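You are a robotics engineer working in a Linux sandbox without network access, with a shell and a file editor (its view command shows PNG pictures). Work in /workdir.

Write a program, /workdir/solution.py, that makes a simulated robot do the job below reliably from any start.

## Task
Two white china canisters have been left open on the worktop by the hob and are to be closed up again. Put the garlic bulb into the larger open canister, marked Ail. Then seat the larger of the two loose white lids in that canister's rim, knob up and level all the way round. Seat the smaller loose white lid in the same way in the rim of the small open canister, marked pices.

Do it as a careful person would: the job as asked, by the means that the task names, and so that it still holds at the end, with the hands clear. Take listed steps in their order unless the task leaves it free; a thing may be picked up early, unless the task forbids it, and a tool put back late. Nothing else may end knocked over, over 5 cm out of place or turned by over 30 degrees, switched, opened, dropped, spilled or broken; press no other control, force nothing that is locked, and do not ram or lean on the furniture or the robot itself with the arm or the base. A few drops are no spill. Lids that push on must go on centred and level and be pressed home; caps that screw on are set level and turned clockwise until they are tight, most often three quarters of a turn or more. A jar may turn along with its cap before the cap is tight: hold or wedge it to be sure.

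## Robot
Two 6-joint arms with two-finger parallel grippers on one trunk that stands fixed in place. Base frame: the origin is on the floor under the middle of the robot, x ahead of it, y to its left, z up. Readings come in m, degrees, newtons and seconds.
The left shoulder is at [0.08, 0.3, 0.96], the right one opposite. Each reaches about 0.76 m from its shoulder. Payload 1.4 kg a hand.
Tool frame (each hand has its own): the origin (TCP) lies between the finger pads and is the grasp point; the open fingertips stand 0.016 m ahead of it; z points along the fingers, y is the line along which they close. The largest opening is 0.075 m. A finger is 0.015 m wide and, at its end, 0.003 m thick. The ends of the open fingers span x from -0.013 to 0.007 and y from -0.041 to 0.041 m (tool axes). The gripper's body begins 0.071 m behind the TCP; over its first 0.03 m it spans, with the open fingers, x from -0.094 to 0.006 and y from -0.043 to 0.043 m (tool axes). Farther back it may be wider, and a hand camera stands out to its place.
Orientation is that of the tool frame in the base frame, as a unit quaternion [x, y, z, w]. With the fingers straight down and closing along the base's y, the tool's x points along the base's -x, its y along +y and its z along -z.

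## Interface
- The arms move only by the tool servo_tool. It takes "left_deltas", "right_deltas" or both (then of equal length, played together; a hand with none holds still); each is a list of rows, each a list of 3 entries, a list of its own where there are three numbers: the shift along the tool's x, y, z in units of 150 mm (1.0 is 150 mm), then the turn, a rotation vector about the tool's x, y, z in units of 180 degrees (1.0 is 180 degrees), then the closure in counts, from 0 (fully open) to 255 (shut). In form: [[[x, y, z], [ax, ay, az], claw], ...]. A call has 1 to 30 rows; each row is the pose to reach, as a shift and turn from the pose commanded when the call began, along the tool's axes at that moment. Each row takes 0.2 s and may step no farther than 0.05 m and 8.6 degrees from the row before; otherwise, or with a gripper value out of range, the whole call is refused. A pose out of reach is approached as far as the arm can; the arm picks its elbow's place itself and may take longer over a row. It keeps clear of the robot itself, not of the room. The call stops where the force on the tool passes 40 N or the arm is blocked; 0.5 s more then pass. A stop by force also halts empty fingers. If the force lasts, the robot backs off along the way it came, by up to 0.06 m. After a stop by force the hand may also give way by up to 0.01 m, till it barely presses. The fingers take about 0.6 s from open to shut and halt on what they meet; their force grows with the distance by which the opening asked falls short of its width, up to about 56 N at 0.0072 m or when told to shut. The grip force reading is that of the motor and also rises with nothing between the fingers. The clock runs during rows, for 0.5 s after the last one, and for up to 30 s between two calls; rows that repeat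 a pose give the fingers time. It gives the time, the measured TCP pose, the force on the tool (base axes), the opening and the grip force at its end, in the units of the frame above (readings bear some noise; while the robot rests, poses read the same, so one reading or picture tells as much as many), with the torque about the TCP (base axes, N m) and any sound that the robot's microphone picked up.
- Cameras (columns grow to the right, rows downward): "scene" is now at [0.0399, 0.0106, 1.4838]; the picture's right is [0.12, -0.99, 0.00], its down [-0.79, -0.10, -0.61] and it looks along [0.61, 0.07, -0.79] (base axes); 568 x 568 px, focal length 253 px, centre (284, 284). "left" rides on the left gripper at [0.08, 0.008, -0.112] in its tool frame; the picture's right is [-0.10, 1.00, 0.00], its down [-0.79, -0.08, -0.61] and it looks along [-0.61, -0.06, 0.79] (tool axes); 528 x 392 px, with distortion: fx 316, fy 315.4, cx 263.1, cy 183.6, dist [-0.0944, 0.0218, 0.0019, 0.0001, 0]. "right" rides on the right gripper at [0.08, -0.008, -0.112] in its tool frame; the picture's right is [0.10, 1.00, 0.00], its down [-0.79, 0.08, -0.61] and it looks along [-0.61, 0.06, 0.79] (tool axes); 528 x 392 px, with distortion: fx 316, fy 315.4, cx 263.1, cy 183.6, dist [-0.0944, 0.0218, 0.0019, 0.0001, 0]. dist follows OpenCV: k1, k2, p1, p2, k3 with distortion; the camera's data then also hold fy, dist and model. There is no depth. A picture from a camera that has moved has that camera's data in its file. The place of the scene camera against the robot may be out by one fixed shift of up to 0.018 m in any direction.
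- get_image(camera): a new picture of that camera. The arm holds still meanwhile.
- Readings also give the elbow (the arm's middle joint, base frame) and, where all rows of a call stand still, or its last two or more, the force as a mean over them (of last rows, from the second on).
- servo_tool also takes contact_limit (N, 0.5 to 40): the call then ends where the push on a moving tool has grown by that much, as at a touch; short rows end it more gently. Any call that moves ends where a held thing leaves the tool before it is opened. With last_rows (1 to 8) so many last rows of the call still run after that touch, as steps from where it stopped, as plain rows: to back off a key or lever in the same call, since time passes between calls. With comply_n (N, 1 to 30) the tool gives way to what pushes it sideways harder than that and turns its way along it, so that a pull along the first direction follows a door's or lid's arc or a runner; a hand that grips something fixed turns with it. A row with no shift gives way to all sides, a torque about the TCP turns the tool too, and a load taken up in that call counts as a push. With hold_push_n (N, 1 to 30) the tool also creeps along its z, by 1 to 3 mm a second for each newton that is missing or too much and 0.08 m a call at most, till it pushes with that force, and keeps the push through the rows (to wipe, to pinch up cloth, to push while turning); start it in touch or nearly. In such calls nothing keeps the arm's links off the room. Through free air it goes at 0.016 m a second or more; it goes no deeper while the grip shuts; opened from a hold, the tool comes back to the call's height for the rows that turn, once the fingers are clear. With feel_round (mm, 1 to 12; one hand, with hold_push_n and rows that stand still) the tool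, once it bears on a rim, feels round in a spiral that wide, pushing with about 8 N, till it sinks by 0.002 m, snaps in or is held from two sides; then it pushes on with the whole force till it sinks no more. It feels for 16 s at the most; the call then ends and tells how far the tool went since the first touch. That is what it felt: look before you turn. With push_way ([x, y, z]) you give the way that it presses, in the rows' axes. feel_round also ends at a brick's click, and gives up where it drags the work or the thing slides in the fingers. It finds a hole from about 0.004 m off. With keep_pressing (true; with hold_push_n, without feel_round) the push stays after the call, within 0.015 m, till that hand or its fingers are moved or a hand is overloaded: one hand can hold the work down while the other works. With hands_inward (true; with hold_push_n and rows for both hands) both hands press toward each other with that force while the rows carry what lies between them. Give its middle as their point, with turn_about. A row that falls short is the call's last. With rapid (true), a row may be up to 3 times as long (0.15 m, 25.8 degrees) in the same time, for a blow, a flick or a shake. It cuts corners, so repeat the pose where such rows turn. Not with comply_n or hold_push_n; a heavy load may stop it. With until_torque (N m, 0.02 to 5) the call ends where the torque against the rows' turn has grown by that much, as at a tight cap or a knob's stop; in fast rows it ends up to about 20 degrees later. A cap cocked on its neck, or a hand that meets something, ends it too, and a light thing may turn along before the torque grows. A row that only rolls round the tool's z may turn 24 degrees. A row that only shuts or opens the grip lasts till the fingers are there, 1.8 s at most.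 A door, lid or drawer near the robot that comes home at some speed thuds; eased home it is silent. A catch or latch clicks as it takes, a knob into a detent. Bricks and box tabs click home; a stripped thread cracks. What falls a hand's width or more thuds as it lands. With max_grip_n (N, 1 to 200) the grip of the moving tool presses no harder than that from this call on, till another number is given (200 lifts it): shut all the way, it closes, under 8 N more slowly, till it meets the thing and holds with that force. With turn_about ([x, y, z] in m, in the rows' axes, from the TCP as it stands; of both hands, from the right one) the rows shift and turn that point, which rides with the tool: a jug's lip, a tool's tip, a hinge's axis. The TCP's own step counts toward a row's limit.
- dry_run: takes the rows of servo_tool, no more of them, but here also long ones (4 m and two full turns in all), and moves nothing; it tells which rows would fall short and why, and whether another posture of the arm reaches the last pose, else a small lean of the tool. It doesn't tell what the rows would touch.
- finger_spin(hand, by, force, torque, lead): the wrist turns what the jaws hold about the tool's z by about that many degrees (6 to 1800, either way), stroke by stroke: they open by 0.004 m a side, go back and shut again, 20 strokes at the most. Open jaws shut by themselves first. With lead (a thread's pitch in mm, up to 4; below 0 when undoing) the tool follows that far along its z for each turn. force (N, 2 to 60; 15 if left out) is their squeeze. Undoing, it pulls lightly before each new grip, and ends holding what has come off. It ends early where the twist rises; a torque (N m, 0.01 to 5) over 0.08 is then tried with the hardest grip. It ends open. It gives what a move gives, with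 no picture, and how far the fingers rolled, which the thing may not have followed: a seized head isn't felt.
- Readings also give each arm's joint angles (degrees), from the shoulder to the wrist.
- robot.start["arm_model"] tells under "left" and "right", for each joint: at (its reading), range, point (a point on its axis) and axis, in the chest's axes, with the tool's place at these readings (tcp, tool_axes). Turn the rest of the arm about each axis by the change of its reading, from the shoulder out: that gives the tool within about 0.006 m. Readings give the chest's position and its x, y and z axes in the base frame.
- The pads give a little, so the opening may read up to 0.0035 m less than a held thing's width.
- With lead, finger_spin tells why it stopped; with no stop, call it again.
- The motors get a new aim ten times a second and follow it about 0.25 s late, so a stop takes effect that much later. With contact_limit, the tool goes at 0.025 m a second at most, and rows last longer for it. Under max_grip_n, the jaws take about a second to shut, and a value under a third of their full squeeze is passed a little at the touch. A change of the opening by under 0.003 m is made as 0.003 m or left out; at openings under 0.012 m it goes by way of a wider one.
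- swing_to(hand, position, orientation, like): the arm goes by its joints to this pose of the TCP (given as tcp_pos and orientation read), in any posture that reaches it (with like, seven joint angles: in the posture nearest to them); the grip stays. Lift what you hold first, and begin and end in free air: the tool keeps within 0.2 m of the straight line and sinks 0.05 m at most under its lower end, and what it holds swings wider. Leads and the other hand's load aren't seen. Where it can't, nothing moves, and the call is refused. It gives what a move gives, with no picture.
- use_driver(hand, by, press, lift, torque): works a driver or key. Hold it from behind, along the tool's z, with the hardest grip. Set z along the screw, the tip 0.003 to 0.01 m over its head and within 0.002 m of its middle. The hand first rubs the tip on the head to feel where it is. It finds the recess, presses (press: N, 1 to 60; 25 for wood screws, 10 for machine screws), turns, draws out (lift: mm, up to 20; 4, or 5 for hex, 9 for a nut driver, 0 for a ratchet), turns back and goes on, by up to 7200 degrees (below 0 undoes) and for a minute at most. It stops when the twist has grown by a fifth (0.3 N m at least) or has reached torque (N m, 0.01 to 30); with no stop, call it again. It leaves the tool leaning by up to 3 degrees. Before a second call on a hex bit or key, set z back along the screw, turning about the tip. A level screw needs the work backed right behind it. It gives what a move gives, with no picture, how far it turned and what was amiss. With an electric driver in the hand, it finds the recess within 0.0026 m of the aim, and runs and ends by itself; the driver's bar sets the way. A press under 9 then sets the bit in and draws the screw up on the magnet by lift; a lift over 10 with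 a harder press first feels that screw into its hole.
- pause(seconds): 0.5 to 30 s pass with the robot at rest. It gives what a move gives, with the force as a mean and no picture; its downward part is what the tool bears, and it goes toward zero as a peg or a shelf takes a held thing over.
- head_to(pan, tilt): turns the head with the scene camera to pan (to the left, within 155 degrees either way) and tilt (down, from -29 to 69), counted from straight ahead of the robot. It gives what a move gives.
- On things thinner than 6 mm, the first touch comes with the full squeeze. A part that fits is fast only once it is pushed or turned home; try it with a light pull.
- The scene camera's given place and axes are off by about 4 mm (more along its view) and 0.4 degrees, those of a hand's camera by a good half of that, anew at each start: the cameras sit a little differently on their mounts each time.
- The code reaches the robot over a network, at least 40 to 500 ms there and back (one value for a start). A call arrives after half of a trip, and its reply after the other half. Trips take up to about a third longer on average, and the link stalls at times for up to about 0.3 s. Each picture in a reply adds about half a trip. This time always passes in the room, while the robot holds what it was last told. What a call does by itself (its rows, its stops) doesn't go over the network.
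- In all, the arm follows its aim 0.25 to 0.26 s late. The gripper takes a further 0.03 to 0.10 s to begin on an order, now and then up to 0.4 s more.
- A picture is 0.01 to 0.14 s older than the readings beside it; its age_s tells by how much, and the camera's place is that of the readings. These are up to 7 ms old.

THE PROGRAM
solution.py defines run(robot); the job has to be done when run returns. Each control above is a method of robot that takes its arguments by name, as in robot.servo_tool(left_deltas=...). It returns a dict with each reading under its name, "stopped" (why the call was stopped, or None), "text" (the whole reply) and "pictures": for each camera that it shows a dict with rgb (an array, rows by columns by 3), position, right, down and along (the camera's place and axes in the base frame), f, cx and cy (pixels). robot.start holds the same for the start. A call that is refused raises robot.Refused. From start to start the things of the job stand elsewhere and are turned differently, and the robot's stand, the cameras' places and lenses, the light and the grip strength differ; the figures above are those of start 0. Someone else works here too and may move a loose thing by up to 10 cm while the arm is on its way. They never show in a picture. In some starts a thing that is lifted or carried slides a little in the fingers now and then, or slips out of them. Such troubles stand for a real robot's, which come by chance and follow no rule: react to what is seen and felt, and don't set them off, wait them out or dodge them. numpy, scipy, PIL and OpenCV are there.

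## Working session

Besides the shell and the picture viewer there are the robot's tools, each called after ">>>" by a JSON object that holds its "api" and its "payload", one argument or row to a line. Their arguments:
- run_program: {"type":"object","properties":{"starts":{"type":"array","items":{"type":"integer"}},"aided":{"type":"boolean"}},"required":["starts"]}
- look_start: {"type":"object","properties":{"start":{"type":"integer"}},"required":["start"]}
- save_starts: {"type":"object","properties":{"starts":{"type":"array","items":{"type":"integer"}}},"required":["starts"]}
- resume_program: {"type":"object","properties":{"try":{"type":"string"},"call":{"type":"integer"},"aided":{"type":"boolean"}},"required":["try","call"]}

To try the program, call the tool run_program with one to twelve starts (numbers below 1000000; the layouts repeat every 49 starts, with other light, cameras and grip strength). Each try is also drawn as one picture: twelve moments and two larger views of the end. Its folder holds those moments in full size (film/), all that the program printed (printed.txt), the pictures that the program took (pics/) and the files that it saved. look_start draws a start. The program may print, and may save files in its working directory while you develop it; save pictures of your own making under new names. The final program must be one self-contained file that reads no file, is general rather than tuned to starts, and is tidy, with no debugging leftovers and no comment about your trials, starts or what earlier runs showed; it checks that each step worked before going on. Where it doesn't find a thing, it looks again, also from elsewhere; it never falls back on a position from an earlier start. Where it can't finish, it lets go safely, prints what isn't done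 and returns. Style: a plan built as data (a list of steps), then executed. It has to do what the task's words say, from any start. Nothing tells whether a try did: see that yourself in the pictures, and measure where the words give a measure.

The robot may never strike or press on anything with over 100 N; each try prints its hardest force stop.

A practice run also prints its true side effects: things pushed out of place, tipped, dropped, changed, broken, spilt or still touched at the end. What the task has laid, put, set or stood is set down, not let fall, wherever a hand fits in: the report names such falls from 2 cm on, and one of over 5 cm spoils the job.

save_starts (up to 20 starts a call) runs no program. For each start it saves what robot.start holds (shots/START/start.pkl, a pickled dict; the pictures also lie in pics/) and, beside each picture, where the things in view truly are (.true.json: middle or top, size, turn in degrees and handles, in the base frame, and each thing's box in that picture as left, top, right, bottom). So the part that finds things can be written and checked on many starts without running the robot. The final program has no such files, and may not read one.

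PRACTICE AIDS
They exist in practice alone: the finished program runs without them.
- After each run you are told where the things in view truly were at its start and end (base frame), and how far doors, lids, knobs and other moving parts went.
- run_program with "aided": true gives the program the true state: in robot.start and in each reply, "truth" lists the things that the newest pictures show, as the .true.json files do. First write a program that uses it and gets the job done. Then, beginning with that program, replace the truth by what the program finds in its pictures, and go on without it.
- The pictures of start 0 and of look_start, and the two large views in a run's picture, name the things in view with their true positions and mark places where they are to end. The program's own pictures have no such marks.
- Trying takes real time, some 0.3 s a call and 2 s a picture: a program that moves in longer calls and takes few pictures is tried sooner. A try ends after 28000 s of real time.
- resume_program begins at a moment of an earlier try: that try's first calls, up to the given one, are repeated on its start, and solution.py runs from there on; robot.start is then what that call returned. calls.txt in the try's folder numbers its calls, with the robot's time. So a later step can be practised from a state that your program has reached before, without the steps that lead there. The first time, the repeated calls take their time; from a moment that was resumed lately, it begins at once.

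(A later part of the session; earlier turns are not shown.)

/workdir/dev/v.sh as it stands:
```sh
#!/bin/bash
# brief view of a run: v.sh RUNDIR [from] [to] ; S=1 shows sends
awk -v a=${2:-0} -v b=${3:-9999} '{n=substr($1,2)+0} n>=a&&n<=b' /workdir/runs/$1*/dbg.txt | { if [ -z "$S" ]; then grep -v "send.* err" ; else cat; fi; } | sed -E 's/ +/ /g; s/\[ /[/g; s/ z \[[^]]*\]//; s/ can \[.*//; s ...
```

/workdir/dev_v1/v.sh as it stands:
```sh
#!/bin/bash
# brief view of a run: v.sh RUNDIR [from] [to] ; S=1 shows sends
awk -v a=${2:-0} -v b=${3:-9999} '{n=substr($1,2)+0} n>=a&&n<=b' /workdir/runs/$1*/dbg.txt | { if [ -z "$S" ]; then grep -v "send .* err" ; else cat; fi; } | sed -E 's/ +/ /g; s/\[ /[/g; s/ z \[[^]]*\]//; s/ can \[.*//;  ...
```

```bash
cd /workdir; cat dev/p8_job.py
```

```text
# ---------------------------------------------------------------- the robot at its work

# A grip holds the point at that height of a thing's axis at that spot of the tool's frame.
Grip = namedtuple("Grip", "height spot roll opening force widths cost")
GRIPS = {"lid": [Grip(0.029, (0, 0, 0.002), 0, 0.048, 25, (0.011, 0.028), 0)],
         "bulb": [Grip(0.019, (0, 0, 0.002), 0, 0.075, 14, (0.035, 0.068), 0),
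                  Grip(0.020, (0, 0, 0.008), 0, 0.075, 14, (0.035, 0.068), 2)]}
# Rolled aside, the hand's camera clears the worktop at a flatter tilt, which reaches farther.
FAR_GRIPS = {"lid": [],
             "bulb": [Grip(height, (across, 0, ahead), way * roll, opening, 14, (0.025, opening - 0.003), cost)
                      for roll, opening, height, across, ahead, cost in ((25, 0.070, 0.0225, 0.0020, 0.008, 5),
                                                                         (35, 0.068, 0.0228, 0.0080, 0.008, 7),
                                                                         (35, 0.068, 0.0222, 0.0073, 0.011, 11),
                                                                         (45, 0.066, 0.0244, 0.0105, 0.008, 13),
                                                                         (45, 0.066, 0.0248, 0.0095, 0.011, 18),
                                                                         (45, 0.066, 0.0242, 0.0095, 0.014, 30),
                                                                         (45, 0.066, 0.0235, 0.0095, 0.017, 60))
                      for way in (-1, 1)]}
Carry = namedtuple("Carry", "cost thing hand grip way spot")
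STAGING_COST = 5
HEAD_TURNS = ((-25, -8), (25, -8), (0, 0))
ATTEMPTS = 8


class Job:
    def __init__(self, robot):
        self.robot = robot
        self.hands = [Hand(robot, side) for side in SIDE]
        self.things = make_things()
        self.stowed = []
        self.left_over = {}
        self.strictness = 0.004
        self.head = self.view = None

    def standing(self, *but):
        away = [hand.load for hand in self.hands] + list(but)
        return [t for t in self.things.values() if t.p is not None and t not in away]

    # -- seeing

    def survey(self, view=None, least=0.5):
        """Check all things in a picture, and seek those that aren't there; gives those not found."""
        if view is None:
            view = self.head = View(self.robot.get_image(camera="scene")["pictures"]["scene"])
        held = [hand.load for hand in self.hands if hand.load is not None]
        known = held + [t for t in self.standing() if t.raised or still_there(view, t, self.standing(t) + held)]
        wanted = [t for t in self.things.values() if t not in known + self.stowed]
        found = find_standing(view, wanted, known, least)
        for thing, under in self.left_over.items():
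            if thing in found and view.lines_up(thing, under):
                found.remove(thing)
                thing.p = None
        return [t for t in wanted if t not in found]

    def other_views(self):
        """Pictures from elsewhere: with the head turned, then from each free hand held high."""
        pan, tilt = self.robot.start["head pan, tilt"]
        for more_pan, more_tilt in HEAD_TURNS:
            self.robot.head_to(pan=pan + more_pan, tilt=tilt + more_tilt)
            yield None
        for hand in self.hands:
            if hand.load is None:
                yield self.look_out(hand)

    def look_out(self, hand):
        self.travel(hand, *lookout_pose(hand.side))
        self.look(hand)
        self.park(hand)
        return self.view

    def find(self, *needed):
        """Make sure of where these things stand, looking again from elsewhere if one isn't seen."""
        missing = [t for t in self.survey() if t in needed]
        views = self.other_views()
        while missing:
            view = next(views, False)
            if view is False:
                return missing
            missing = [t for t in self.survey(view) if t in missing]
        return []

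    def find_load(self, hand, view):
        """Fit a held thing anew, as it may have slid or swung in the fingers."""
        thing, (_, R), free = hand.load, hand.pose, {hand.load: hand.load_leeway()}
        held = thing.at(hand.grip.height)
        rate_outlines(view, [thing], (), 4)
        if thing.kind == "bulb" and thing.match > 0.5:
            return
        swung = [(held + S @ (thing.p - held) + depth * view.R[:, 2], S @ thing.R)
                 for S in (turn(math.radians(angle) * R[:, 1]) for angle in range(-28, 29, 7))
                 for depth in (-0.012, -0.006, 0, 0.006, 0.012)]
        fit_outlines(view, free)
        if thing.match < 0.75:
            fit_best(view, thing_starts(view, thing, (), swung, pixel_shifts(9, 54)), free)
        if thing.match > 0.55:
            hand.take(thing)
        hand.carry_along()

    def look(self, hand):
        """Take a picture from a hand, and fit its load, its camera and the things in sight; gives those seen."""
        view = self.view = hand.picture()
        hand.carry_along()
        if hand.load is not None:
            self.find_load(hand, view)
            view.cover([contour(view, body, 9)[2] for body in hand.load.bodies(view.p)], 4)
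        return self.fit_view(hand, hand.doubt)

    def fit_view(self, hand, doubt):
        view, things = self.view, self.standing()
        before = poses_of(things)
        free = {t: leeway(0.005, 0.003, 4, 5) if t.raised else leeway(0.003, 0, 0, t.yaw_doubt * t.square) for t in things}
        camera = doubt * leeway(0.01, 0.01, 2.5, 2.5), hand.pose[0] + hand.pose[1] @ WRIST, view.p, view.R
        _, yaw_doubts = fit_best(view, camera_starts(view, things, doubt), free, (), camera)
        seen = [t for t in things if t.match > (0.42 if t.kind == "bulb" else 0.5) and t.shown > 0.04]
        for thing, pose in zip(things, before):
            if thing in seen:
                thing.yaw_doubt = max(1.0, yaw_doubts[thing])
            else:
                thing.p, thing.R = pose
        if seen:
            hand.learn(view)
            hand.carry_along()
            self.share_errors()
        return seen

    def share_errors(self):
        """Put what the errors of the hands have in common down to the place of the head's camera."""
        shifts = [hand.shift * (1, 1, 0) for hand in self.hands if hand.sighted is not None]
        for hand in self.hands:
            hand.head_error = np.sum(shifts, 0) / (len(shifts) + 0.3)
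            if hand.sighted is None:
                hand.shift = hand.head_error

    def find_on_top(self, lid):
        """Seek a lid askew on a canister in the last picture from a hand, and keep that if it fits clearly better."""
        view, others, before = self.view, self.standing(lid), (lid.p, lid.R, lid.match)
        ahead = view.R[:, 2] * (1, 1, 0) / norm(view.R[:2, 2])
        poses = [(lid.p + depth * ahead, turn(math.radians(lean) * axis) @ rot("z", lid.yaw + spin))
                 for depth in (-0.016, -0.008, 0, 0.008, 0.016) for spin in (-30, 0, 30)
                 for axis in (ahead, np.cross(UP, ahead)) for lean in (-12, 0, 12)]
        starts = thing_starts(view, lid, others, poses, pixel_shifts(45, 24))
        fit_best(view, starts, {lid: leeway(0.005, 0.004, 6, 12)}, others)
        if lid.match < max(0.5, before[2] + 0.08):
            lid.p, lid.R, lid.match = before
        return lid.match >= 0.5

    def see(self, hand, thing):
        seen = thing in self.look(hand)
        if thing.raised and thing.match < 0.85:
            seen = self.find_on_top(thing)
        elif thing.kind == "bulb" and thing.match < 0.7:
            seen = thing in self.fit_view(hand, 1.0)
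        if not seen:
            if thing.raised:
                thing.p = None
            raise Trouble(f"the {hand.side} hand doesn't see the {thing.name} where it was")

    # -- moving

    def check_move(self, hand, stopped):
        hand.carry_along()
        if hand.load is not None and hand.opening < hand.grip.widths[0]:
            lost = self.release(hand)
            lost.p = None
            raise Trouble(f"the {lost.name} slipped out of the {hand.side} hand")
        if stopped and "out of reach" not in stopped and "held thing" not in stopped:
            raise Trouble(f"the {hand.side} hand {stopped}")

    def travel(self, hand, p, R):
        p, hand.lag = within_reach(hand, p, R), LAG.copy()
        for _ in range(2):
            stopped = hand.follow(find_route(hand, (p, R), self.standing(), self.past_edge))
            self.check_move(hand, stopped)
            if not stopped:
                break

    def settle(self, hand, p, R, flat=0.002, high=0.004, tries=3):
        """Move straight to a pose, and again while it is missed by more than that sideways or in height."""
        p = within_reach(hand, p, R)
        for _ in range(tries):
            if not hand.is_at(p, flat, high) or angle_between(hand.pose[1], R) > 2.5:
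                self.check_move(hand, hand.nudge(p, R))

    def press(self, hand, p, R):
        """Move straight toward a pose that lies a little beyond touch."""
        self.check_move(hand, hand.nudge(within_reach(hand, p, R), R, learning=0.0))

    def home_in(self, hand, thing, goal, R, flat, high):
        """Move to the place that goal() gives, and look at the thing, till the picture agrees."""
        for _ in range(4):
            self.settle(hand, goal(), R, flat, high)
            self.see(hand, thing)
            if hand.is_at(goal(), 1.4 * flat, 1.4 * high):
                return
        if not hand.is_at(goal(), 3 * flat, 3 * high):
            raise Trouble(f"the {hand.side} hand doesn't get into place at the {thing.name}")

    def back_off(self, hand, lift=0.04, back=0.02):
        """Rise first, then draw back."""
        p, R = hand.pose
        behind = -rot("z", bearing(hand.side, p))[:, 0]
        marks = [hand.as_read(within_reach(hand, q, R), R) for q in (p + 0.6 * lift * UP, p + lift * UP + back * behind)]
        self.check_move(hand, hand.follow(straight(hand.read, marks[0], 0.006, 5) + straight(*marks, 0.012, 5)))

    def raise_hands(self):
        for hand in self.hands:
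            p, _ = hand.read
            path = straight(hand.read, (np.array([p[0] - 0.03, p[1], WORKTOP + 0.09]), aim(0, 5)), 0.025, 6)
            hand.follow(path + joint_path(hand.side, path[-1], home_pose(hand.side)))

    def park(self, hand):
        if not hand.parked:
            if hand.load is None:
                hand.closure = 0
            self.travel(hand, *home_pose(hand.side))

    def come_near(self, hand, thing, point, heading, tilt, roll=0):
        """Go to a pose short of a point, well clear of everything, and see the thing from there."""
        for other in self.hands:
            if other is not hand:
                self.park(other)
        poses, costs = [], []
        for back, lift, less in itertools.product((0.05, 0.08, 0.11, 0.14), (0.035, 0.05, 0.07, 0.09), (0, 8, 16, 24, 32)):
            p, R = point - back * rot("z", heading)[:, 0] + lift * UP, aim(heading, tilt - less, roll)
            sight = (R @ hand.mount[1]).T @ (thing.at(0.6 * thing.height) - p - R @ hand.mount[0])
            poses.append((p, R))
            costs.append(strain(hand, p, R) + max(0.0, 0.04 - hand.spare(p, R)) * 60 + less / 16 + back * 12 + lift * 8
                         + max(0.0, -sight[1] / sight[2] - 0.25) * 25)
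        costs += np.maximum(0, 0.04 - np.minimum(*room(poses, laden_balls(hand), self.standing()))) * 400
        costs += 2 * self.past_edge(hand, poses)
        if costs.min() == math.inf:
            raise Trouble(f"the {hand.side} hand can't get a view of the {thing.name}")
        self.travel(hand, *poses[costs.argmin()])
        self.see(hand, thing)

    # -- planning

    def takes(self, hand, thing, grip, point=None):
        point = thing.at(grip.height) if point is None else point
        others = [t for t in self.standing(thing) if norm(t.p[:2] - point[:2]) > 0.03]
        return ways(hand, point, others, grip) + (0, 0, grip.cost)

    def puts(self, hand, thing, grip, canister):
        point = canister.at(canister.height + (grip.height if thing.kind == "lid" else 0.015))
        return ways(hand, point, self.standing(thing, canister), grip)

    def among_things(self, points, margin):
        """Which points lie between the places of the things, or no farther outside than the margin."""
        places = [t.p for t in self.things.values() if t.p is not None] + [hand.taken_from for hand in self.hands]
        hull = cv2.convexHull(np.array([p[:2] for p in places if p is not None], np.float32))
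        return np.array([cv2.pointPolygonTest(hull, point[:2].tolist(), True) > -margin for point in points])

    def bare(self, points, radius):
        """Under which points the head sees bare worktop all round."""
        disc = lathe([(share * radius, WORKTOP) for share in (0.15, 0.6, 1.0)], 12, 2.0)
        return sample(self.head.wood, self.head.project(points[:, None] * (1, 1, 0) + disc)).mean(1) > 0.96

    def past_edge(self, hand, poses):
        """For each pose, whether the hand would hold a load beyond the worktop."""
        points = np.array([p for p, _ in poses])
        return ~(self.among_things(points, 0.015) | self.bare(points, 0.04)) & (hand.load is not None)

    def free_spots(self, thing):
        """Bare places on the worktop among the things: those that both hands reach best, and those nearest to it."""
        x, y = np.meshgrid(np.arange(0.3, 0.76, 0.025), np.arange(-0.3, 0.36, 0.025))
        spots = np.c_[x.ravel(), y.ravel(), np.full(x.size, WORKTOP)]
        bare = self.bare(spots, thing.radius + 0.03) & self.among_things(spots, 0.06)
        for other in self.standing(thing):
            bare &= np.linalg.norm((spots - other.p)[:, :2], axis=1) > 1.1 * (other.radius + thing.radius) + 0.02
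        reach = np.array([np.linalg.norm(spots - arm_foot(side), axis=1) for side in SIDE])
        central = np.argsort(reach.max(0))
        near = np.argsort(np.linalg.norm(spots - thing.p, axis=1) + (reach.min(0) > 0.65))
        return list(spots[np.r_[central[bare[central]][:24], near[bare[near]][:8]]])

    def plan_carry(self, thing, canister, clear_of=None):
        """Which hand takes the thing, and how; by way of a spot on the worktop where that is much easier.

        With clear_of, only ways by a spot well away from that other thing count.
        """
        grips = GRIPS[thing.kind]
        takes = {(hand, grip): self.takes(hand, thing, grip) for hand in self.hands for grip in grips + FAR_GRIPS[thing.kind]}
        takes = {key: found for key, found in takes.items() if len(found)}
        puts = {hand: self.puts(hand, thing, grips[0], canister) for hand in self.hands}
        plans = [Carry(math.inf, thing, None, None, None, None)]
        for hand, grip in takes:
            if grip in grips and clear_of is None:
                cost, way = best_pair(thing, takes[hand, grip], puts[hand], canister.yaw - thing.yaw)
                plans.append(Carry(cost, thing, hand, grip, way, None))
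        if takes and min(plan.cost for plan in plans) > STAGING_COST + 3 and not thing.raised:
            first = sorted(takes, key=lambda key: takes[key][:, 2].min())[:2]
            for spot in (s for s in self.free_spots(thing) if clear_of is None or norm(s - clear_of.p) > 0.22):
                there = {(hand, grip): self.takes(hand, thing, grip, spot + grip.height * UP)
                         for hand, grip in set(first) | {(hand, grips[0]) for hand in self.hands}}
                for yaw in range(0, 90, 15) if thing.square else (0,):
                    onward = min(best_pair(thing, there[hand, grips[0]], puts[hand], canister.yaw - yaw)[0]
                                 for hand in self.hands)
                    for hand, grip in first:
                        cost, way = best_pair(thing, takes[hand, grip], there[hand, grip], yaw - thing.yaw, level=True)
                        cost += onward + STAGING_COST + 2 * grip.cost * norm(spot - thing.p)
                        plans.append(Carry(cost, thing, hand, grip, way, (spot, yaw)))
        return min(plans, key=lambda plan: plan.cost)

    def plan_fetch(self, thing, canister):
        """The next carry toward getting a thing to a canister: its own, or that of a loose lid that is in the way."""
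        plan = self.plan_carry(thing, canister)
        for lid in self.standing(thing):
            if lid.kind == "lid" and not lid.raised and plan.cost > 30 and norm(lid.p - thing.p) < 0.22:
                place, lid.p = lid.p, None
                gain = plan.cost - self.plan_carry(thing, canister).cost
                lid.p = place
                aside = self.plan_carry(lid, canister, clear_of=thing)
                if gain > aside.cost:
                    return aside
        if plan.cost == math.inf:
            raise Trouble(f"no hand can bring the {thing.name} to the {canister.name}")
        return plan

    def way_to_put(self, hand, options, yaw=0.0, level=False):
        """The best of these headings and tilts for the thing as it lies in the hand."""
        if not len(options):
            raise Trouble(f"the {hand.side} hand can't reach where the {hand.load.name} goes")
        held = [aim(heading, tilt, hand.grip.roll) @ hand.load_pose[1] for heading, tilt, _ in options]
        lean = np.array([-math.degrees(math.asin(R[:, 2] @ rot("z", way[0])[:, 0])) for R, way in zip(held, options)])
        if hand.load.kind != "lid":
            k = np.argmin(options[:, 2] + level * np.abs(lean) / 4)
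            return options[k, 0], options[k, 1]
        twist = wrap(np.array([yaw_of(R) for R in held]) - yaw, 90)
        k = np.argmin(options[:, 2] + misfit(-np.abs(lean) if level else lean, twist))
        return options[k, 0] - np.clip(twist[k], -3, 3), options[k, 1] - (lean[k] if abs(lean[k]) < 2.5 else 0)

    # -- handling

    def pick(self, plan):
        hand, thing = plan.hand, plan.thing
        hand.closure = 0
        self.come_near(hand, thing, thing.at(plan.grip.height), *plan.way, plan.grip.roll)
        options = [(cost + 0.4 * np.abs(way - plan.way).sum(), grip, *way)
                   for grip in GRIPS[thing.kind] + FAR_GRIPS[thing.kind] if grip.roll == plan.grip.roll
                   for *way, cost in self.takes(hand, thing, grip)]
        if not options:
            raise Trouble(f"the {hand.side} hand doesn't reach the {thing.name} that way")
        _, grip, heading, tilt = min(options)
        R = aim(heading, tilt, grip.roll)

        def place():
            return thing.at(grip.height) - R @ grip.spot

        self.settle(hand, place() - 0.03 * R[:, 2] + 0.015 * UP, R, tries=1)
        self.see(hand, thing)
        if grip.opening < FULL_OPENING:
            hand.set_opening(grip.opening, rows=1)
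        self.home_in(hand, thing, place, R, 0.002, 0.0025)
        hand.set_opening(0, rows=5, max_grip_n=grip.force)
        if not grip.widths[0] < hand.opening < grip.widths[1]:
            hand.set_opening(grip.opening)
            raise Trouble(f"the {hand.side} hand didn't get hold of the {thing.name}")
        hand.grip, hand.taken_from = grip, hand.taken_from if thing.raised else thing.p
        hand.take(thing)
        self.left_over.pop(thing, None)
        self.back_off(hand, back=0.005)
        self.look(hand)

    def release(self, hand):
        """Note that a hand no longer holds its load, and over which canister it was, if any."""
        thing, hand.load = hand.load, None
        for canister in self.standing(thing):
            if canister.kind == "canister" and thing.raised and norm((thing.p - canister.p)[:2]) < canister.radius + 0.02:
                self.left_over[thing] = canister
        return thing

    def let_go(self, hand, opening):
        self.check_move(hand, hand.follow([hand.read]))
        self.release(hand)
        hand.set_opening(min(opening, hand.opening + 0.006), rows=2)
        hand.set_opening(opening, rows=2)

    def set_down(self, hand, spot, yaw):
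        thing, grip = hand.load, hand.grip
        R = aim(*self.way_to_put(hand, self.takes(hand, thing, grip, spot + grip.height * UP), yaw, level=True), grip.roll)
        self.travel(hand, hand.bringing(spot + 0.04 * UP, R), R)
        self.look(hand)
        self.settle(hand, hand.bringing(spot + 0.01 * UP, R), R, 0.004, 0.004)
        self.look(hand)
        self.press(hand, hand.bringing(spot - 0.003 * UP, R), R)
        self.let_go(hand, grip.opening)
        thing.stand(*thing.p[:2], thing.yaw)
        self.back_off(hand, lift=0.05, back=0.04)
        self.park(hand)

    def put_back(self, hand):
        """Set a hand's load down where it came from, or else on the first bare spot that the hand reaches."""
        thing, grip = hand.load, hand.grip
        for spot in [hand.taken_from] + self.free_spots(thing):
            if spot is not None and all(norm((spot - t.p)[:2]) > t.radius + thing.radius + 0.01 for t in self.standing()):
                if len(self.takes(hand, thing, grip, spot + grip.height * UP)):
                    return self.set_down(hand, spot, thing.yaw)
        raise Trouble(f"there is no place to set the {thing.name} down")

    def regroup(self):
        """Bring both hands clear of the things and out of the head's sight."""
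        for hand in self.hands:
            if not hand.parked:
                if hand.load is None:
                    hand.set_opening(max(hand.opening, 0.05))
                self.back_off(hand)
                self.park(hand)

    def locate(self, thing, canister):
        """Find a thing and its canister; a thing that is nowhere else lies in or on the one it was left over."""
        missing = self.find(thing, canister)
        if missing == [thing] and thing in self.left_over:
            under = self.left_over.pop(thing)
            if thing.kind == "lid":
                thing.p, thing.R = under.at(under.height - PLUG_DEPTH), under.R
                return
            if under is canister:
                self.stowed.append(thing)
                return
        if missing:
            raise Trouble(f"the {missing[0].name} isn't to be seen")

    def fetch(self, thing, canister):
        """Get a thing into a hand that can bring it to the canister; gives that hand."""
        for hand in self.hands:
            if hand.sighted is None:
                self.look_out(hand)
        for _ in range(5):
            hand = next((hand for hand in self.hands if hand.load is not None), None)
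            if hand is None:
                plan = self.plan_fetch(thing, canister)
                self.pick(plan)
                if plan.spot is None:
                    return plan.hand
                self.set_down(plan.hand, *plan.spot)
            elif hand.load is thing and hand.grip in GRIPS[thing.kind] and len(self.puts(hand, thing, hand.grip, canister)):
                return hand
            else:
                self.put_back(hand)
            self.locate(thing, canister)
        raise Trouble(f"the {thing.name} didn't get to a hand that reaches the {canister.name}")

    def drop_in(self, thing, canister):
        """Lower a thing into a canister as far as the fingers go, let go, and see that it is nowhere outside."""
        hand = self.fetch(thing, canister)

        def over(above):
            return hand.bringing(canister.at(canister.height + above), R, hand.grip.height * UP)

        def way():
            return self.way_to_put(hand, self.puts(hand, thing, hand.grip, canister))

        self.come_near(hand, canister, canister.at(canister.height + 0.03), *way())
        R = aim(*way())
        self.travel(hand, over(0.06), R)
        self.look(hand)
        R = aim(*way())
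        self.home_in(hand, canister, lambda: over(0.033), R, 0.003, 0.005)
        self.press(hand, over(0.008), R)
        if not hand.is_at(over(0.008), 0.01, 0.012):
            raise Trouble(f"the {thing.name} didn't get into the mouth of the {canister.name}")
        self.let_go(hand, min(FULL_OPENING, hand.opening + 0.012))
        thing.p = None
        self.back_off(hand, lift=0.05, back=0.01)
        self.park(hand)
        if thing not in self.survey(least=0.65):
            raise Trouble(f"the {thing.name} lies outside the {canister.name}")
        self.stowed.append(thing)

    def lay_on(self, hand, lid, canister):
        """Set a lid into a canister's rim; near edge first, where the arm's reach tilts it."""
        def edge_on(above):
            near, axes = -rot("z", heading)[:, 0], R @ hand.load_pose[1]
            edge = (near @ axes) * (1, 1, 0)
            slide = np.clip(0.008 * near @ axes[:, 2], 0, 0.0025)
            return hand.bringing(canister.at(canister.height + above) + (lid.radius - slide) * near, R,
                                 edge * lid.radius / norm(edge) + PLUG_DEPTH * UP)

        def way():
            return self.way_to_put(hand, self.puts(hand, lid, hand.grip, canister), canister.yaw)

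        self.come_near(hand, canister, canister.at(canister.height + 0.045), *way())
        heading, tilt = way()
        R = aim(heading, tilt)
        self.travel(hand, edge_on(0.04), R)
        self.look(hand)
        heading, tilt = way()
        R = aim(heading, tilt)
        self.home_in(hand, canister, lambda: edge_on(0.017), R, 0.0015, 0.004)
        self.press(hand, edge_on(-0.003), R)
        if not hand.is_at(edge_on(0), 0.002, 0.003):
            self.press(hand, edge_on(-0.003) + (edge_on(0) - hand.pose[0]).clip(-0.008, 0.008) * (0.5, 0.5, 1), R)
        self.let_go(hand, hand.grip.opening)
        lid.p, lid.R = canister.at(canister.height - PLUG_DEPTH), rot("z", lid.yaw)
        self.back_off(hand, lift=0.025, back=0.04)
        self.see(hand, lid)
        return heading, tilt

    def seat(self, lid, canister):
        """Put a lid on a canister, and see that it lies level in the rim."""
        hand = self.fetch(lid, canister)
        heading, tilt = self.lay_on(hand, lid, canister)
        self.come_near(hand, lid, lid.at(KNOB_HEIGHT) - 0.03 * rot("z", heading)[:, 0], heading, min(tilt, 55))
        off, allowed = lid.p - canister.at(canister.height - PLUG_DEPTH), self.strictness
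        if (max(norm(off[:2]), abs(off[2])) > allowed or lid.lean > 1000 * allowed
                or abs(wrap(lid.yaw - canister.yaw, 90)) > 3000 * allowed):
            self.strictness += 0.001
            raise Trouble(f"the {lid.name} isn't seated true")
        canister.close_with(lid)
        lid.p = None
        self.stowed.append(lid)
        self.park(hand)

    # -- steps

    def work_through(self, step):
        thing, canister = self.things[step.thing], self.things[step.canister]
        self.strictness = 0.004
        for _ in range(ATTEMPTS):
            try:
                self.regroup()
                self.locate(thing, canister)
                if thing not in self.stowed:
                    step.action(self, thing, canister)
            except (Trouble, self.robot.Refused) as trouble:
                print(f"{step.words}: {trouble}")
            if thing in self.stowed:
                return True
        return False

    def finish(self):
        """Set down whatever is still held, and bring the hands clear."""
        for _ in range(3):
            try:
                self.regroup()
                for hand in self.hands:
                    if hand.load is not None:
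                        self.put_back(hand)
                return
            except (Trouble, self.robot.Refused) as trouble:
                print(f"clearing away: {trouble}")


Step = namedtuple("Step", "words thing canister action")
PLAN = [Step("put the garlic into the large canister", "garlic", "large canister", Job.drop_in),
        Step("seat the large lid on the large canister", "large lid", "large canister", Job.seat),
        Step("seat the small lid on the small canister", "small lid", "small canister", Job.seat)]


def run(robot):
    job = Job(robot)
    job.raise_hands()
    for index, step in enumerate(PLAN):
        if not job.work_through(step):
            print("Not done:", "; ".join(left.words for left in PLAN[index:]))
            break
    job.finish()
```

```bash
cd /workdir; S=1 dev/v.sh 027_start12 20 48; ls runs/027_start12 runs/027_start12/film; cat runs/027_start12/printed.txt | head -20
```

```text
[20 54s] look left lc:0.94/0.37 sc:0.94/0.06 sc:0.87/0.40 shift [5.1 -10. -3.4] tilt 33 s52 LOAD 0.76 0.75 grip [-0.2 -0. 1.5] lean 19.4 yaw -36 TRUE [0.448, 0.073, 1.078] yaw -76 tilt 19
[20 54s] PUT [-31.3 50. ] tilt now 33
[21 59s] send left 14 err spare 17 q4 44 F [-6.5 3.6 -3.5] op 56.1 
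[21 59s] send-miss left err [-0.4 -0.1 0.5]
[22 59s] look left lc:0.71/0.33 sc:0.94/0.59 shift [6.7 -10. -3.7] tilt 50 s19 LOAD 0.75 0.75 grip [-0.2 -0. 1.5] lean 3.3 yaw -37 TRUE [0.565, -0.001, 1.076] yaw -75 tilt 3
[22 59s] PUT [-31.3 46. ] tilt now 50
[23 62s] send left 6 err spare 17 q4 47 F [-0.7 1. 0.7] op 56.1 
[23 62s] send-miss left err [-0.4 0.5 1.8]
[24 62s] look left lc:0.80/0.38 sc:0.93/0.56 shift [6. -9.3 -4.2] tilt 46 s19 LOAD 0.75 0.75 grip [-0.2 -0. 1.5] lean 6.6 yaw -36 TRUE [0.565, 0.0, 1.051] yaw -74 tilt 7
[25 65s] send left 9 err spare 31 q4 39 F [6.6 -3.6 2.4] op 56.1 
[25 65s] send-miss left err [-1.2 0.7 -5. ]
[26 66s] send left 2 err spare 32 q4 39 F [2.6 -1.3 0.1] op 56.1 
[27 68s] send left 2 err spare 32 q4 39 F [-2.3 2.5 -2.1] op 62.2 
[28 74s] send left 2 err spare 32 q4 39 F [-1.1 0.4 -1.3] op 63.7 
[29 78s] send left 14 err spare 13 q4 52 F [1.6 -1.5 -5.5] op 63.8 
[29 78s] send-miss left err [-6. 4.6 -25.7]
[30 84s] send left 30 err spare 126 q4 65 F [2.2 0.8 -1. ] op 64.0 
[30 84s] send-miss left err [-8.2 -2.8 -8.7]
[31 84s] survey lc(562,-5,55)0.65 sc(562,233,31)0.90 ll(440,86,58)0.98 sl(347,157,23)0.98 sc(739,5,-0)0.81
[32 84s] survey lc(562,-5,55)0.50 sc(562,233,31)0.90 ll(440,86,58)0.98 sl(347,157,23)0.98 sc(739,5,-0)0.81
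[34 90s] survey lc(562,-5,55)0.50 sc(562,233,31)0.90 ll(440,86,58)0.98 sl(347,157,23)0.98 sc(739,5,-0)0.81
[36 94s] survey lc(562,-5,55)0.50 sc(562,233,31)0.90 ll(440,86,58)0.98 sl(347,157,23)0.98 sc(739,5,-0)0.81
[38 96s] survey lc(562,-5,55)0.50 sc(562,233,31)0.90 ll(440,86,58)0.98 sl(347,157,23)0.98 sc(739,5,-0)0.81
[39 101s] send left 9 err spare 46 q4 83 F [-3.8 1.6 -8.3] op 64.0 
[39 101s] send-miss left err [-2.5 2.3 -9.2]
[40 101s] look left lc?:0.02/0.45 sc?:0.18/0.72 ll?:0.08/1.00 sc:0.59/0.62 shift [7.2 -12. -8.2] tilt 22 s49 
[41 106s] send left 9 err spare 122 q4 66 F [2.8 -0.9 0.2] op 64.0 
[41 106s] send-miss left err [-9.4 -2.1 -8.2]
[41 106s] survey lc(562,-5,55)0.50 sc(562,233,31)0.50 ll(440,86,58)0.50 sl(347,157,23)0.50 sc(739,4,-0)0.50
[42 111s] send right 10 err spare 41 q4 86 F [-3. -1.7 -5.3] op 75.0 
[42 111s] send-miss right err [-0.3 -0.4 -0.6]
[43 111s] look right lc?:0.05/0.50 sc:0.82/1.00 ll:0.97/1.00 sc:0.89/0.76 shift [-3.7 -4.8 2.4] tilt 24 s41 
[44 115s] send right 10 err spare 126 q4 66 F [2. 0.8 0.7] op 75.0 
[44 115s] send-miss right err [0.2 -0.6 2.3]
[44 115s] survey lc(562,-5,55)0.50 sc(561,234,31)0.50 ll(440,86,58)0.50 sl(347,157,23)0.50 sc(739,4,-0)0.50
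[44 115s] TROUBLE the large canister isn't to be seen
[45 115s] survey lc(562,-5,55)0.50 sc(561,234,31)0.50 ll(440,86,58)0.50 sl(347,157,23)0.50 sc(739,4,-0)0.50
[47 120s] survey lc(562,-5,55)0.50 sc(561,234,31)0.50 ll(440,86,58)0.50 sl(347,157,23)0.50 sc(739,4,-0)0.50
runs/027_start12:
calls.txt
d005_left.jpg
d008_right.jpg
d011_left.jpg
d013_left.jpg
d015_left.jpg
d018_left.jpg
d020_left.jpg
d022_left.jpg
d024_left.jpg
d040_left.jpg
d043_right.jpg
d053_left.jpg
d056_right.jpg
d066_left.jpg
d069_right.jpg
d079_left.jpg
d082_right.jpg
d092_left.jpg
d095_right.jpg
d105_left.jpg
d108_right.jpg
d118_left.jpg
d121_right.jpg
d131_left.jpg
d134_right.jpg
dbg.txt
film
film.png
log.pkl
pics
printed.txt
solution.py

runs/027_start12/film:
00_0s.png
01_36s.png
02_74s.png
03_96s.png
04_126s.png
05_153s.png
06_193s.png
07_225s.png
08_256s.png
09_278s.png
10_287s.png
11_305s.png
seat the large lid on the large canister: the large canister isn't to be seen
seat the large lid on the large canister: the large canister isn't to be seen
seat the large lid on the large canister: the large canister isn't to be seen
seat the large lid on the large canister: the large canister isn't to be seen
seat the large lid on the large canister: the large canister isn't to be seen
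seat the large lid on the large canister: the large canister isn't to be seen
seat the large lid on the large canister: the large canister isn't to be seen
seat the large lid on the large canister: the large canister isn't to be seen
Not done: seat the large lid on the large canister; seat the small lid on the small canister
```

```bash
cd /workdir; cat dev/p6_hand.py dev/p7_room.py
```

```text
# ---------------------------------------------------------------- a hand

FULL_OPENING = 0.075
FINGER_EDGE = np.array([(-0.044, 0.0, -0.0391), (-0.0303, 0.0, -0.0191), (-0.0159, 0.0, 0.0029),
                        (-0.0039, 0.0, 0.0156), (0.0021, 0.0022, 0.0226), (0.0051, 0.0036, 0.0181),
                        (0.0051, 0.0067, -0.0021), (0.0051, 0.0134, -0.0221), (0.0051, 0.0222, -0.0421),
                        (0.0051, 0.026, -0.058), (-0.03, 0.0, -0.07)])
# Degrees by which friction leaves each joint behind its order, turning backward and forward.
LAG = np.array([[-0.12, -1.1, -0.5, -0.55, -0.2, -0.3], [0.12, 0.6, 0.6, 0.5, 0.2, 0.3]])


def straight(first, last, step, degrees):
    """Poses along the straight way from one pose to another, in steps no longer than these."""
    (p, R), shift, way = first, last[0] - first[0], turn_of(first[1].T @ last[1])
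    count = max(1, math.ceil(max(norm(shift) / step, math.degrees(norm(way)) / degrees)))
    return [(p + shift * k / count, R @ turn(way * k / count)) for k in range(1, count + 1)]


def closure_for(opening):
    return round(255 * (1 - opening / FULL_OPENING))


class Hand:
    """One arm. Poses are where the pictures show the tool to be, among the things as the head places them."""

    def __init__(self, robot, side):
        self.robot, self.side = robot, side
        self.shift, self.twist, self.head_error, self.sighted = np.zeros(3), np.eye(3), np.zeros(3), None
        self.closure, self.load, self.load_pose, self.grip = 0, None, None, None
        self.lag, self.order_known, self.taken_from = LAG.copy(), True, None
        self.note(robot.start)
        self.order = p, R = self.read
        camera = View(robot.start["pictures"][side])
        self.mount = R.T @ (camera.p - p), R.T @ camera.R
        self.mount_error, self.mount_weight = np.zeros(3), np.eye(3) / 0.004 ** 2

    def note(self, reply):
        self.read = (np.array(reply[self.side + "_tcp_pos"], float),
                     Rotation.from_quat(reply[self.side + "_orientation"]).as_matrix())
        self.opening = reply[self.side + "_opening"]
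        self.force = np.array(reply[self.side + "_force"], float)

    def true(self, p, R):
        return p + R @ WRIST + self.shift - R @ self.twist @ WRIST, R @ self.twist

    def as_read(self, p, R):
        return p + R @ WRIST - self.shift - R @ self.twist.T @ WRIST, R @ self.twist.T

    @property
    def pose(self):
        return self.true(*self.read)

    @property
    def parked(self):
        return norm(self.pose[0] - home_pose(self.side)[0]) < 0.05

    def spare(self, p, R):
        """The reach that is left at a pose as the arm reads it; far from the last picture, also as it truly is."""
        read = self.as_read(p, R)
        near = self.sighted is not None and norm(read[0] - self.sighted[0]) < 0.07
        return min(solve_arm(self.side, *pose)[2] for pose in [read] + [(p - self.head_error, R)] * (not near))

    def is_at(self, p, flat, high):
        off = self.pose[0] - p
        return norm(off[:2]) < flat and abs(off[2]) < high

    @property
    def doubt(self):
        """How far the pose may be off, as a share of what a long move brings."""
        if self.sighted is None:
            return 1.6
        return min(1.0, 0.15 + norm(self.read[0] - self.sighted[0]) / 0.4 + angle_between(self.read[1], self.sighted[1]) / 90)

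    def send(self, poses, **options):
        """Order poses (as the arm reads them), one a row; gives the reason for a stop, or None."""
        orders = [order for pair in zip([self.order] + poses, poses) for order in straight(*pair, 0.048, 8.4)]
        for first in range(0, len(orders), 30):
            (p, R), part = self.order, orders[first:first + 30]
            rows = [[(R.T @ (q - p) / 0.15).tolist(), (turn_of(R.T @ S) / math.pi).tolist(), self.closure]
                    for q, S in part]
            reply = self.robot.servo_tool(**{self.side + "_deltas": rows}, **options)
            self.note(reply)
            self.order = part[-1]
            stopped = reply["stopped"] or ("out of reach" if "out of reach" in reply["text"] else None)
            if stopped:
                self.order, self.order_known = self.read, False
                return stopped
        return None

    def paced(self, path):
        """Joint angles along a path, slowed where the elbow is nearly straight: there the tool trails the readings."""
        angles = np.array([solve_arm(self.side, *pose)[0] for pose in [self.read] + path])
        pace = np.interp(np.minimum(angles[1:, 2], angles[:-1, 2]), (35, 45, 65, 85), (0.6, 1.2, 5, 12))
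        counts = (np.abs(np.diff(angles[:, 2])) / pace).astype(int) + 1
        return [q for a, b, count in zip(angles, angles[1:], counts) for q in np.linspace(a, b, count + 1)[1:]]

    def follow(self, path, learning=0.0):
        """Move through poses (as the arm reads them), with each joint ordered ahead by its lag."""
        last, way, orders = solve_arm(self.side, *self.read)[0], np.zeros(6), []
        for q in self.paced(path):
            way, last = np.clip(way + (q - last) / (0.3 * LAG[1]), -1, 1), q
            ahead = q + self.lag.mean(0) + way * (self.lag[1] - self.lag[0]) / 2
            ahead[2] = max(ahead[2], 21.0)
            orders.append(arm_pose(self.side, ahead))
        stopped = self.send(orders + orders[-1:])
        missing = last - solve_arm(self.side, *self.read)[0]
        if not stopped and not self.order_known and len(path) > 3:
            self.order, self.order_known = arm_pose(self.side, ahead - missing), True
        elif not stopped:
            self.lag = np.clip(self.lag + learning * missing * [way < -0.9, way > 0.9], LAG - 0.6, LAG + 0.6)
        return stopped

    def nudge(self, p, R, learning=0.4):
        """Move straight to a pose, slowing down toward its end."""
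        goal = self.as_read(p, R)
        path = straight(self.read, goal, 0.015, 5)
        return self.follow(path[:-1] + straight(([self.read] + path)[-2], goal, 0.004, 1.5), learning)

    def set_opening(self, opening, rows=3, **options):
        self.closure = closure_for(opening)
        return self.send([self.order] * rows, **options)

    def fingers(self):
        return [(FINGER_EDGE + (0, self.opening / 2, 0)) * (1, way, 1) for way in (-1, 1)]

    def find_mount(self, view):
        """Learn where the camera sits on the hand from the outline of the fingers."""
        light = cv2.GaussianBlur(np.log(view.rgb.mean(2) + 25), (0, 0), 0.8)
        steps = np.arange(0.1, 8, 0.2)
        k, share = steps.astype(int), (steps % 1)[:, None]
        error, view.R = self.mount_error, self.mount[1]
        for reach in (14, 10, 6, 4, 3):
            view.p = self.mount[0] + error
            points, normals = [], []
            for way, edge in zip((-1, 1), self.fingers()):
                run = view.project(edge[k + 1]) - view.project(edge[k])
                points.append(edge[k] * (1 - share) + edge[k + 1] * share)
                normals.append(way * np.c_[run[:, 1], -run[:, 0]] / np.linalg.norm(run, axis=1)[:, None])
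            points, normals = np.concatenate(points), np.concatenate(normals)
            offset, plain = seek_edges(light, view.project(points), normals, reach, np.negative, 0.05, 0.3)
            rows, weight = -view.slopes(points, normals), plain / (1 + (offset / (0.4 * reach)) ** 2) / 4
            known = rows.T @ (rows * weight[:, None])
            error = error + np.linalg.solve(known + self.mount_weight, rows.T @ (weight * offset)
                                            - self.mount_weight @ (error - self.mount_error))
        if np.mean((plain > 0.3) & (np.abs(offset) < 1.2)) > 0.6:
            self.mount_error, self.mount_weight = error, self.mount_weight + known

    def picture(self):
        """A picture from this hand, its camera placed truly, with the gripper masked out."""
        view = View(self.robot.get_image(camera=self.side)["pictures"][self.side])
        R = view.R @ self.mount[1].T
        self.read = view.p - R @ self.mount[0], R
        if self.load is None and self.opening > 0.07:
            self.find_mount(view)
        view.p, view.R = self.mount[0] + self.mount_error, self.mount[1]
        view.cover([view.project(edge) for edge in self.fingers()], 5)
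        view.open[int(view.project(np.array([0.008, 0.0, -0.056]))[1]) - 5:] = 0
        p, R = self.pose
        view.p, view.R = p + R @ view.p, R @ view.R
        return view

    def learn(self, view):
        """Take over a camera pose that was fitted to a picture."""
        R = view.R @ self.mount[1].T
        p = view.p - R @ (self.mount[0] + self.mount_error)
        self.twist = self.read[1].T @ R
        self.shift = p + R @ WRIST - self.read[0] - self.read[1] @ WRIST
        self.sighted = self.read

    def carry_along(self):
        if self.load is not None:
            p, R = self.pose
            self.load.p, self.load.R = p + R @ self.load_pose[0], R @ self.load_pose[1]

    def take(self, thing):
        """Note how a thing lies in the fingers, which hold it midway between them."""
        p, R = self.pose
        aside = (thing.at(self.grip.height) - p) @ R[:, 1]
        self.load, self.load_pose = thing, (R.T @ (thing.p - p) - (0, aside, 0), R.T @ thing.R)

    def load_leeway(self):
        """How the load may have slid and swung in the fingers."""
        (_, R), thing = self.pose, self.load
        slides = [np.r_[size * axis, 0, 0, 0] for size, axis in zip((0.003, 0.0005, 0.003), R.T)]
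        axes, arm = (R[:, 1], thing.R[:, 2], np.cross(R[:, 1], thing.R[:, 2])), thing.p - thing.at(self.grip.height)
        swings = [math.radians(size) * np.r_[np.cross(axis, arm), axis] for size, axis in zip((7, 5, 2), axes)]
        return np.array(slides + swings).T

    def bringing(self, place, R, spot=(0.0, 0.0, 0.0)):
        """Where the TCP has to be, at axes R, for a spot of the held thing to lie at a place."""
        return place - R @ (self.load_pose[0] + self.load_pose[1] @ spot)


# ---------------------------------------------------------------- room for a hand, and ways through it

LANE = 0.41
TILTS = (20, 28, 35, 41, 46, 50, 53, 56, 59, 62, 65, 68, 70, 72, 74, 76, 80, 84, 88)
CRUISE = [(0.46, 1.08, 50), (0.38, 1.10, 42), (0.30, 1.11, 35), (0.50, 1.12, 65), (0.40, 1.15, 60)]


def hand_balls(hand, opening):
    """Balls (x, y, z, radius in the tool's axes) that hold the fingers, the gripper and its camera."""
    half = opening / 2
    paired = [(0.0, half + 0.002, 0.014, 0.005), (-0.003, half + 0.003, 0.002, 0.008),
              (-0.008, half + 0.005, -0.014, 0.013), (-0.016, half + 0.006, -0.034, 0.021),
              (-0.005, half + 0.015, -0.048, 0.011), (-0.02, 0.03, -0.08, 0.028), (-0.07, 0.03, -0.08, 0.028)]
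    balls = [(x, way * y, z, r) for x, y, z, r in paired for way in (-1, 1)]
    balls += [(-0.044, 0.0, z, 0.042) for z in (-0.125, -0.17, -0.22)]
    balls += [(0.08, 0.008 * SIDE[hand.side], -0.116, 0.016), (0.05, 0.0, -0.128, 0.014), (0.02, 0.0, -0.128, 0.014)]
    return np.array(balls)


def laden_balls(hand):
    """The balls of a hand as it is now, with those of its load."""
    balls = hand_balls(hand, max(hand.opening, FULL_OPENING * (1 - hand.closure / 255)))
    if hand.load is None:
        return balls
    thing, (p, R) = hand.load, hand.load_pose
    if thing.kind == "bulb":
        return np.vstack([balls, np.r_[p + 0.022 * R[:, 2], thing.radius]])
    return np.vstack([balls, np.c_[p + lathe([(thing.radius - 0.006, PLUG_DEPTH)], 12) @ R.T, np.full(12, 0.007)]])


def room(poses, balls, things):
    """For each pose, the gap between the balls and the worktop, and between them and the things."""
    centres = np.array([p for p, _ in poses])[:, None] + balls[:, :3] @ np.array([R.T for _, R in poses])
    gaps = np.ones(centres.shape[:2])
    for thing in things:
        flat = np.abs((centres[..., :2] - thing.p[:2]) @ rot("z", thing.yaw)[:2, :2])
        power = 3 if thing.square else 2
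        span = np.linalg.norm(flat, axis=2) + 1e-9
        stretch = span / (np.sum(flat ** power, 2) ** (1 / power) + 1e-9)
        for radius, top in thing.blocks():
            gaps = np.minimum(gaps, np.hypot(np.maximum(span - radius * stretch, 0),
                                             np.maximum(centres[..., 2] - thing.p[2] - top, 0)))
    lanes = np.maximum(LANE, np.array([abs(p[1]) for p, _ in poses]) + 0.07)[:, None]
    gaps = np.minimum(gaps, np.where(centres[..., 0] > 0.3, lanes + 0.03 - np.abs(centres[..., 1]), 1))
    return np.min(centres[..., 2] - WORKTOP - balls[:, 3], 1), np.min(gaps - balls[:, 3], 1)


def strain(hand, p, R):
    """How hard a pose is for the arm; infinite where it is out of reach."""
    q, spare = solve_arm(hand.side, *hand.as_read(p, R))[0], hand.spare(p, R)
    if spare < 0.005 or abs(q[3]) > 86 or abs(q[4]) > 80 or abs(q[5]) > 110 or q[2] > 150:
        return math.inf
    return (max(0.0, 0.025 - spare) / 0.009) ** 2 + max(0.0, q[3] - 76) * 0.2 + (q[4] / 35) ** 2


def within_reach(hand, p, R):
    """The place, drawn back toward the arm as far as it has to be."""
    inward = -rot("z", bearing(hand.side, p))[:, 0]
    places = [p + back * inward for back in np.arange(0, 0.15, 0.001)]
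    return next((q for q in places if hand.spare(q, R) > 0.0045), p)


def joint_path(side, *poses, step=0.04):
    """Poses, one a row, that turn the joints evenly from each of these to the next."""
    path = []
    for first, last in zip(poses, poses[1:]):
        a, b = solve_arm(side, *first)[0], solve_arm(side, *last)[0]
        coarse = [arm_pose(side, a + (b - a) * share) for share in np.linspace(0, 1, 5)]
        longest = max(max(norm(u[0] - v[0]) / step, angle_between(u[1], v[1]) / 7) for u, v in zip(coarse, coarse[1:]))
        count = math.ceil(4 * longest * math.pi / 2) + 1
        path += [arm_pose(side, a + (b - a) * (1 - math.cos(math.pi * k / count)) / 2) for k in range(1, count + 1)]
    return path


def find_route(hand, goal, things, past_edge, margin=0.035):
    """Orders that bring the hand to a pose, past the things with the margin or else with the widest gap."""
    balls, start, end = laden_balls(hand), hand.read, hand.as_read(*goal)

    def gaps(orders):
        return np.minimum(*room([hand.true(*order) for order in orders], balls, things))

    ends = [arm_foot(hand.side), hand.read[0], end[0]]
    first, last = (bearing(hand.side, p) for p in ends[1:])
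    cruising = [[(np.r_[ends[0][:2] + r * rot("z", swing)[:2, 0], z], aim(swing, tilt)) for r, z, tilt in CRUISE]
                for swing in (first, (first + last) / 2, last)]
    detours = [[]] + [[via] for vias in zip(*cruising) for via in vias] + [[a, b] for a, _, b in zip(*cruising)]
    wanted, best = np.minimum(margin, gaps([start, end])), None
    for vias in detours:
        path = joint_path(hand.side, start, *vias, end)
        places = np.array([p for p, _ in path])
        needed = np.minimum(margin, np.minimum(*(gap - 0.002 + 0.15 * np.linalg.norm(places - p, axis=1)
                                                 for gap, p in zip(wanted, ends[1:]))))
        lack = max(0.0, np.max(needed - gaps(path)))
        cost = lack * 3000 + 1.5 * past_edge(hand, path).sum() + len(path)
        if best is None or cost < best[0]:
            best = cost, path
        if cost == len(path) and not vias:
            break
    return best[1]


def ways(hand, point, things, grip):
    """The headings and tilts that bring a grip to a point, and their costs."""
    base = bearing(hand.side, point)
    found = []
    for off, tilt in itertools.product(range(-60, 61, 6), TILTS):
        R = aim(base + off, tilt, grip.roll)
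        cost = strain(hand, point - R @ grip.spot, R)
        if cost < math.inf:
            found.append((base + off, tilt, cost + abs(tilt - 42) / 25 + max(0, tilt - 66) / 4, R))
    if not found:
        return np.zeros((0, 3))
    balls = hand_balls(hand, grip.opening)
    floor, gap = room([(point - R @ grip.spot, R) for *_, R in found], balls, things)
    gap = np.minimum(gap, room([(point - R @ grip.spot - 0.03 * R[:, 2] + 0.015 * UP, R) for *_, R in found], balls, things)[1])
    rows = np.array([row[:3] for row in found])
    rows[:, 2] += np.maximum(0, 0.025 - gap) * 250 + np.maximum(0, 0.008 - floor) * 300
    return rows[(gap > 0.004) & (floor > 0.001)]


def misfit(lean, twist):
    """The cost of setting a lid down with its far edge raised by lean and turned out of line by twist."""
    return (np.where(lean < 0, (lean / 2) ** 2, lean / 6 + (lean / 14) ** 2) + np.where(lean > 36, math.inf, 0)
            + (wrap(twist, 90) / 5) ** 2)


def best_pair(thing, takes, puts, spin, level=False):
    """The cheapest way to take a thing such that it can be put down turned by spin; gives cost and way."""
    if not len(takes) or not len(puts):
        return math.inf, None
    cost = takes[:, None, 2] + puts[:, 2]
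    if thing.kind == "lid":
        lean = puts[:, 1] - takes[:, None, 1]
        cost = cost + misfit(-np.abs(lean) if level else lean, puts[:, 0] - takes[:, None, 0] - spin)
    return cost.min(), takes[cost.min(1).argmin(), :2]
```

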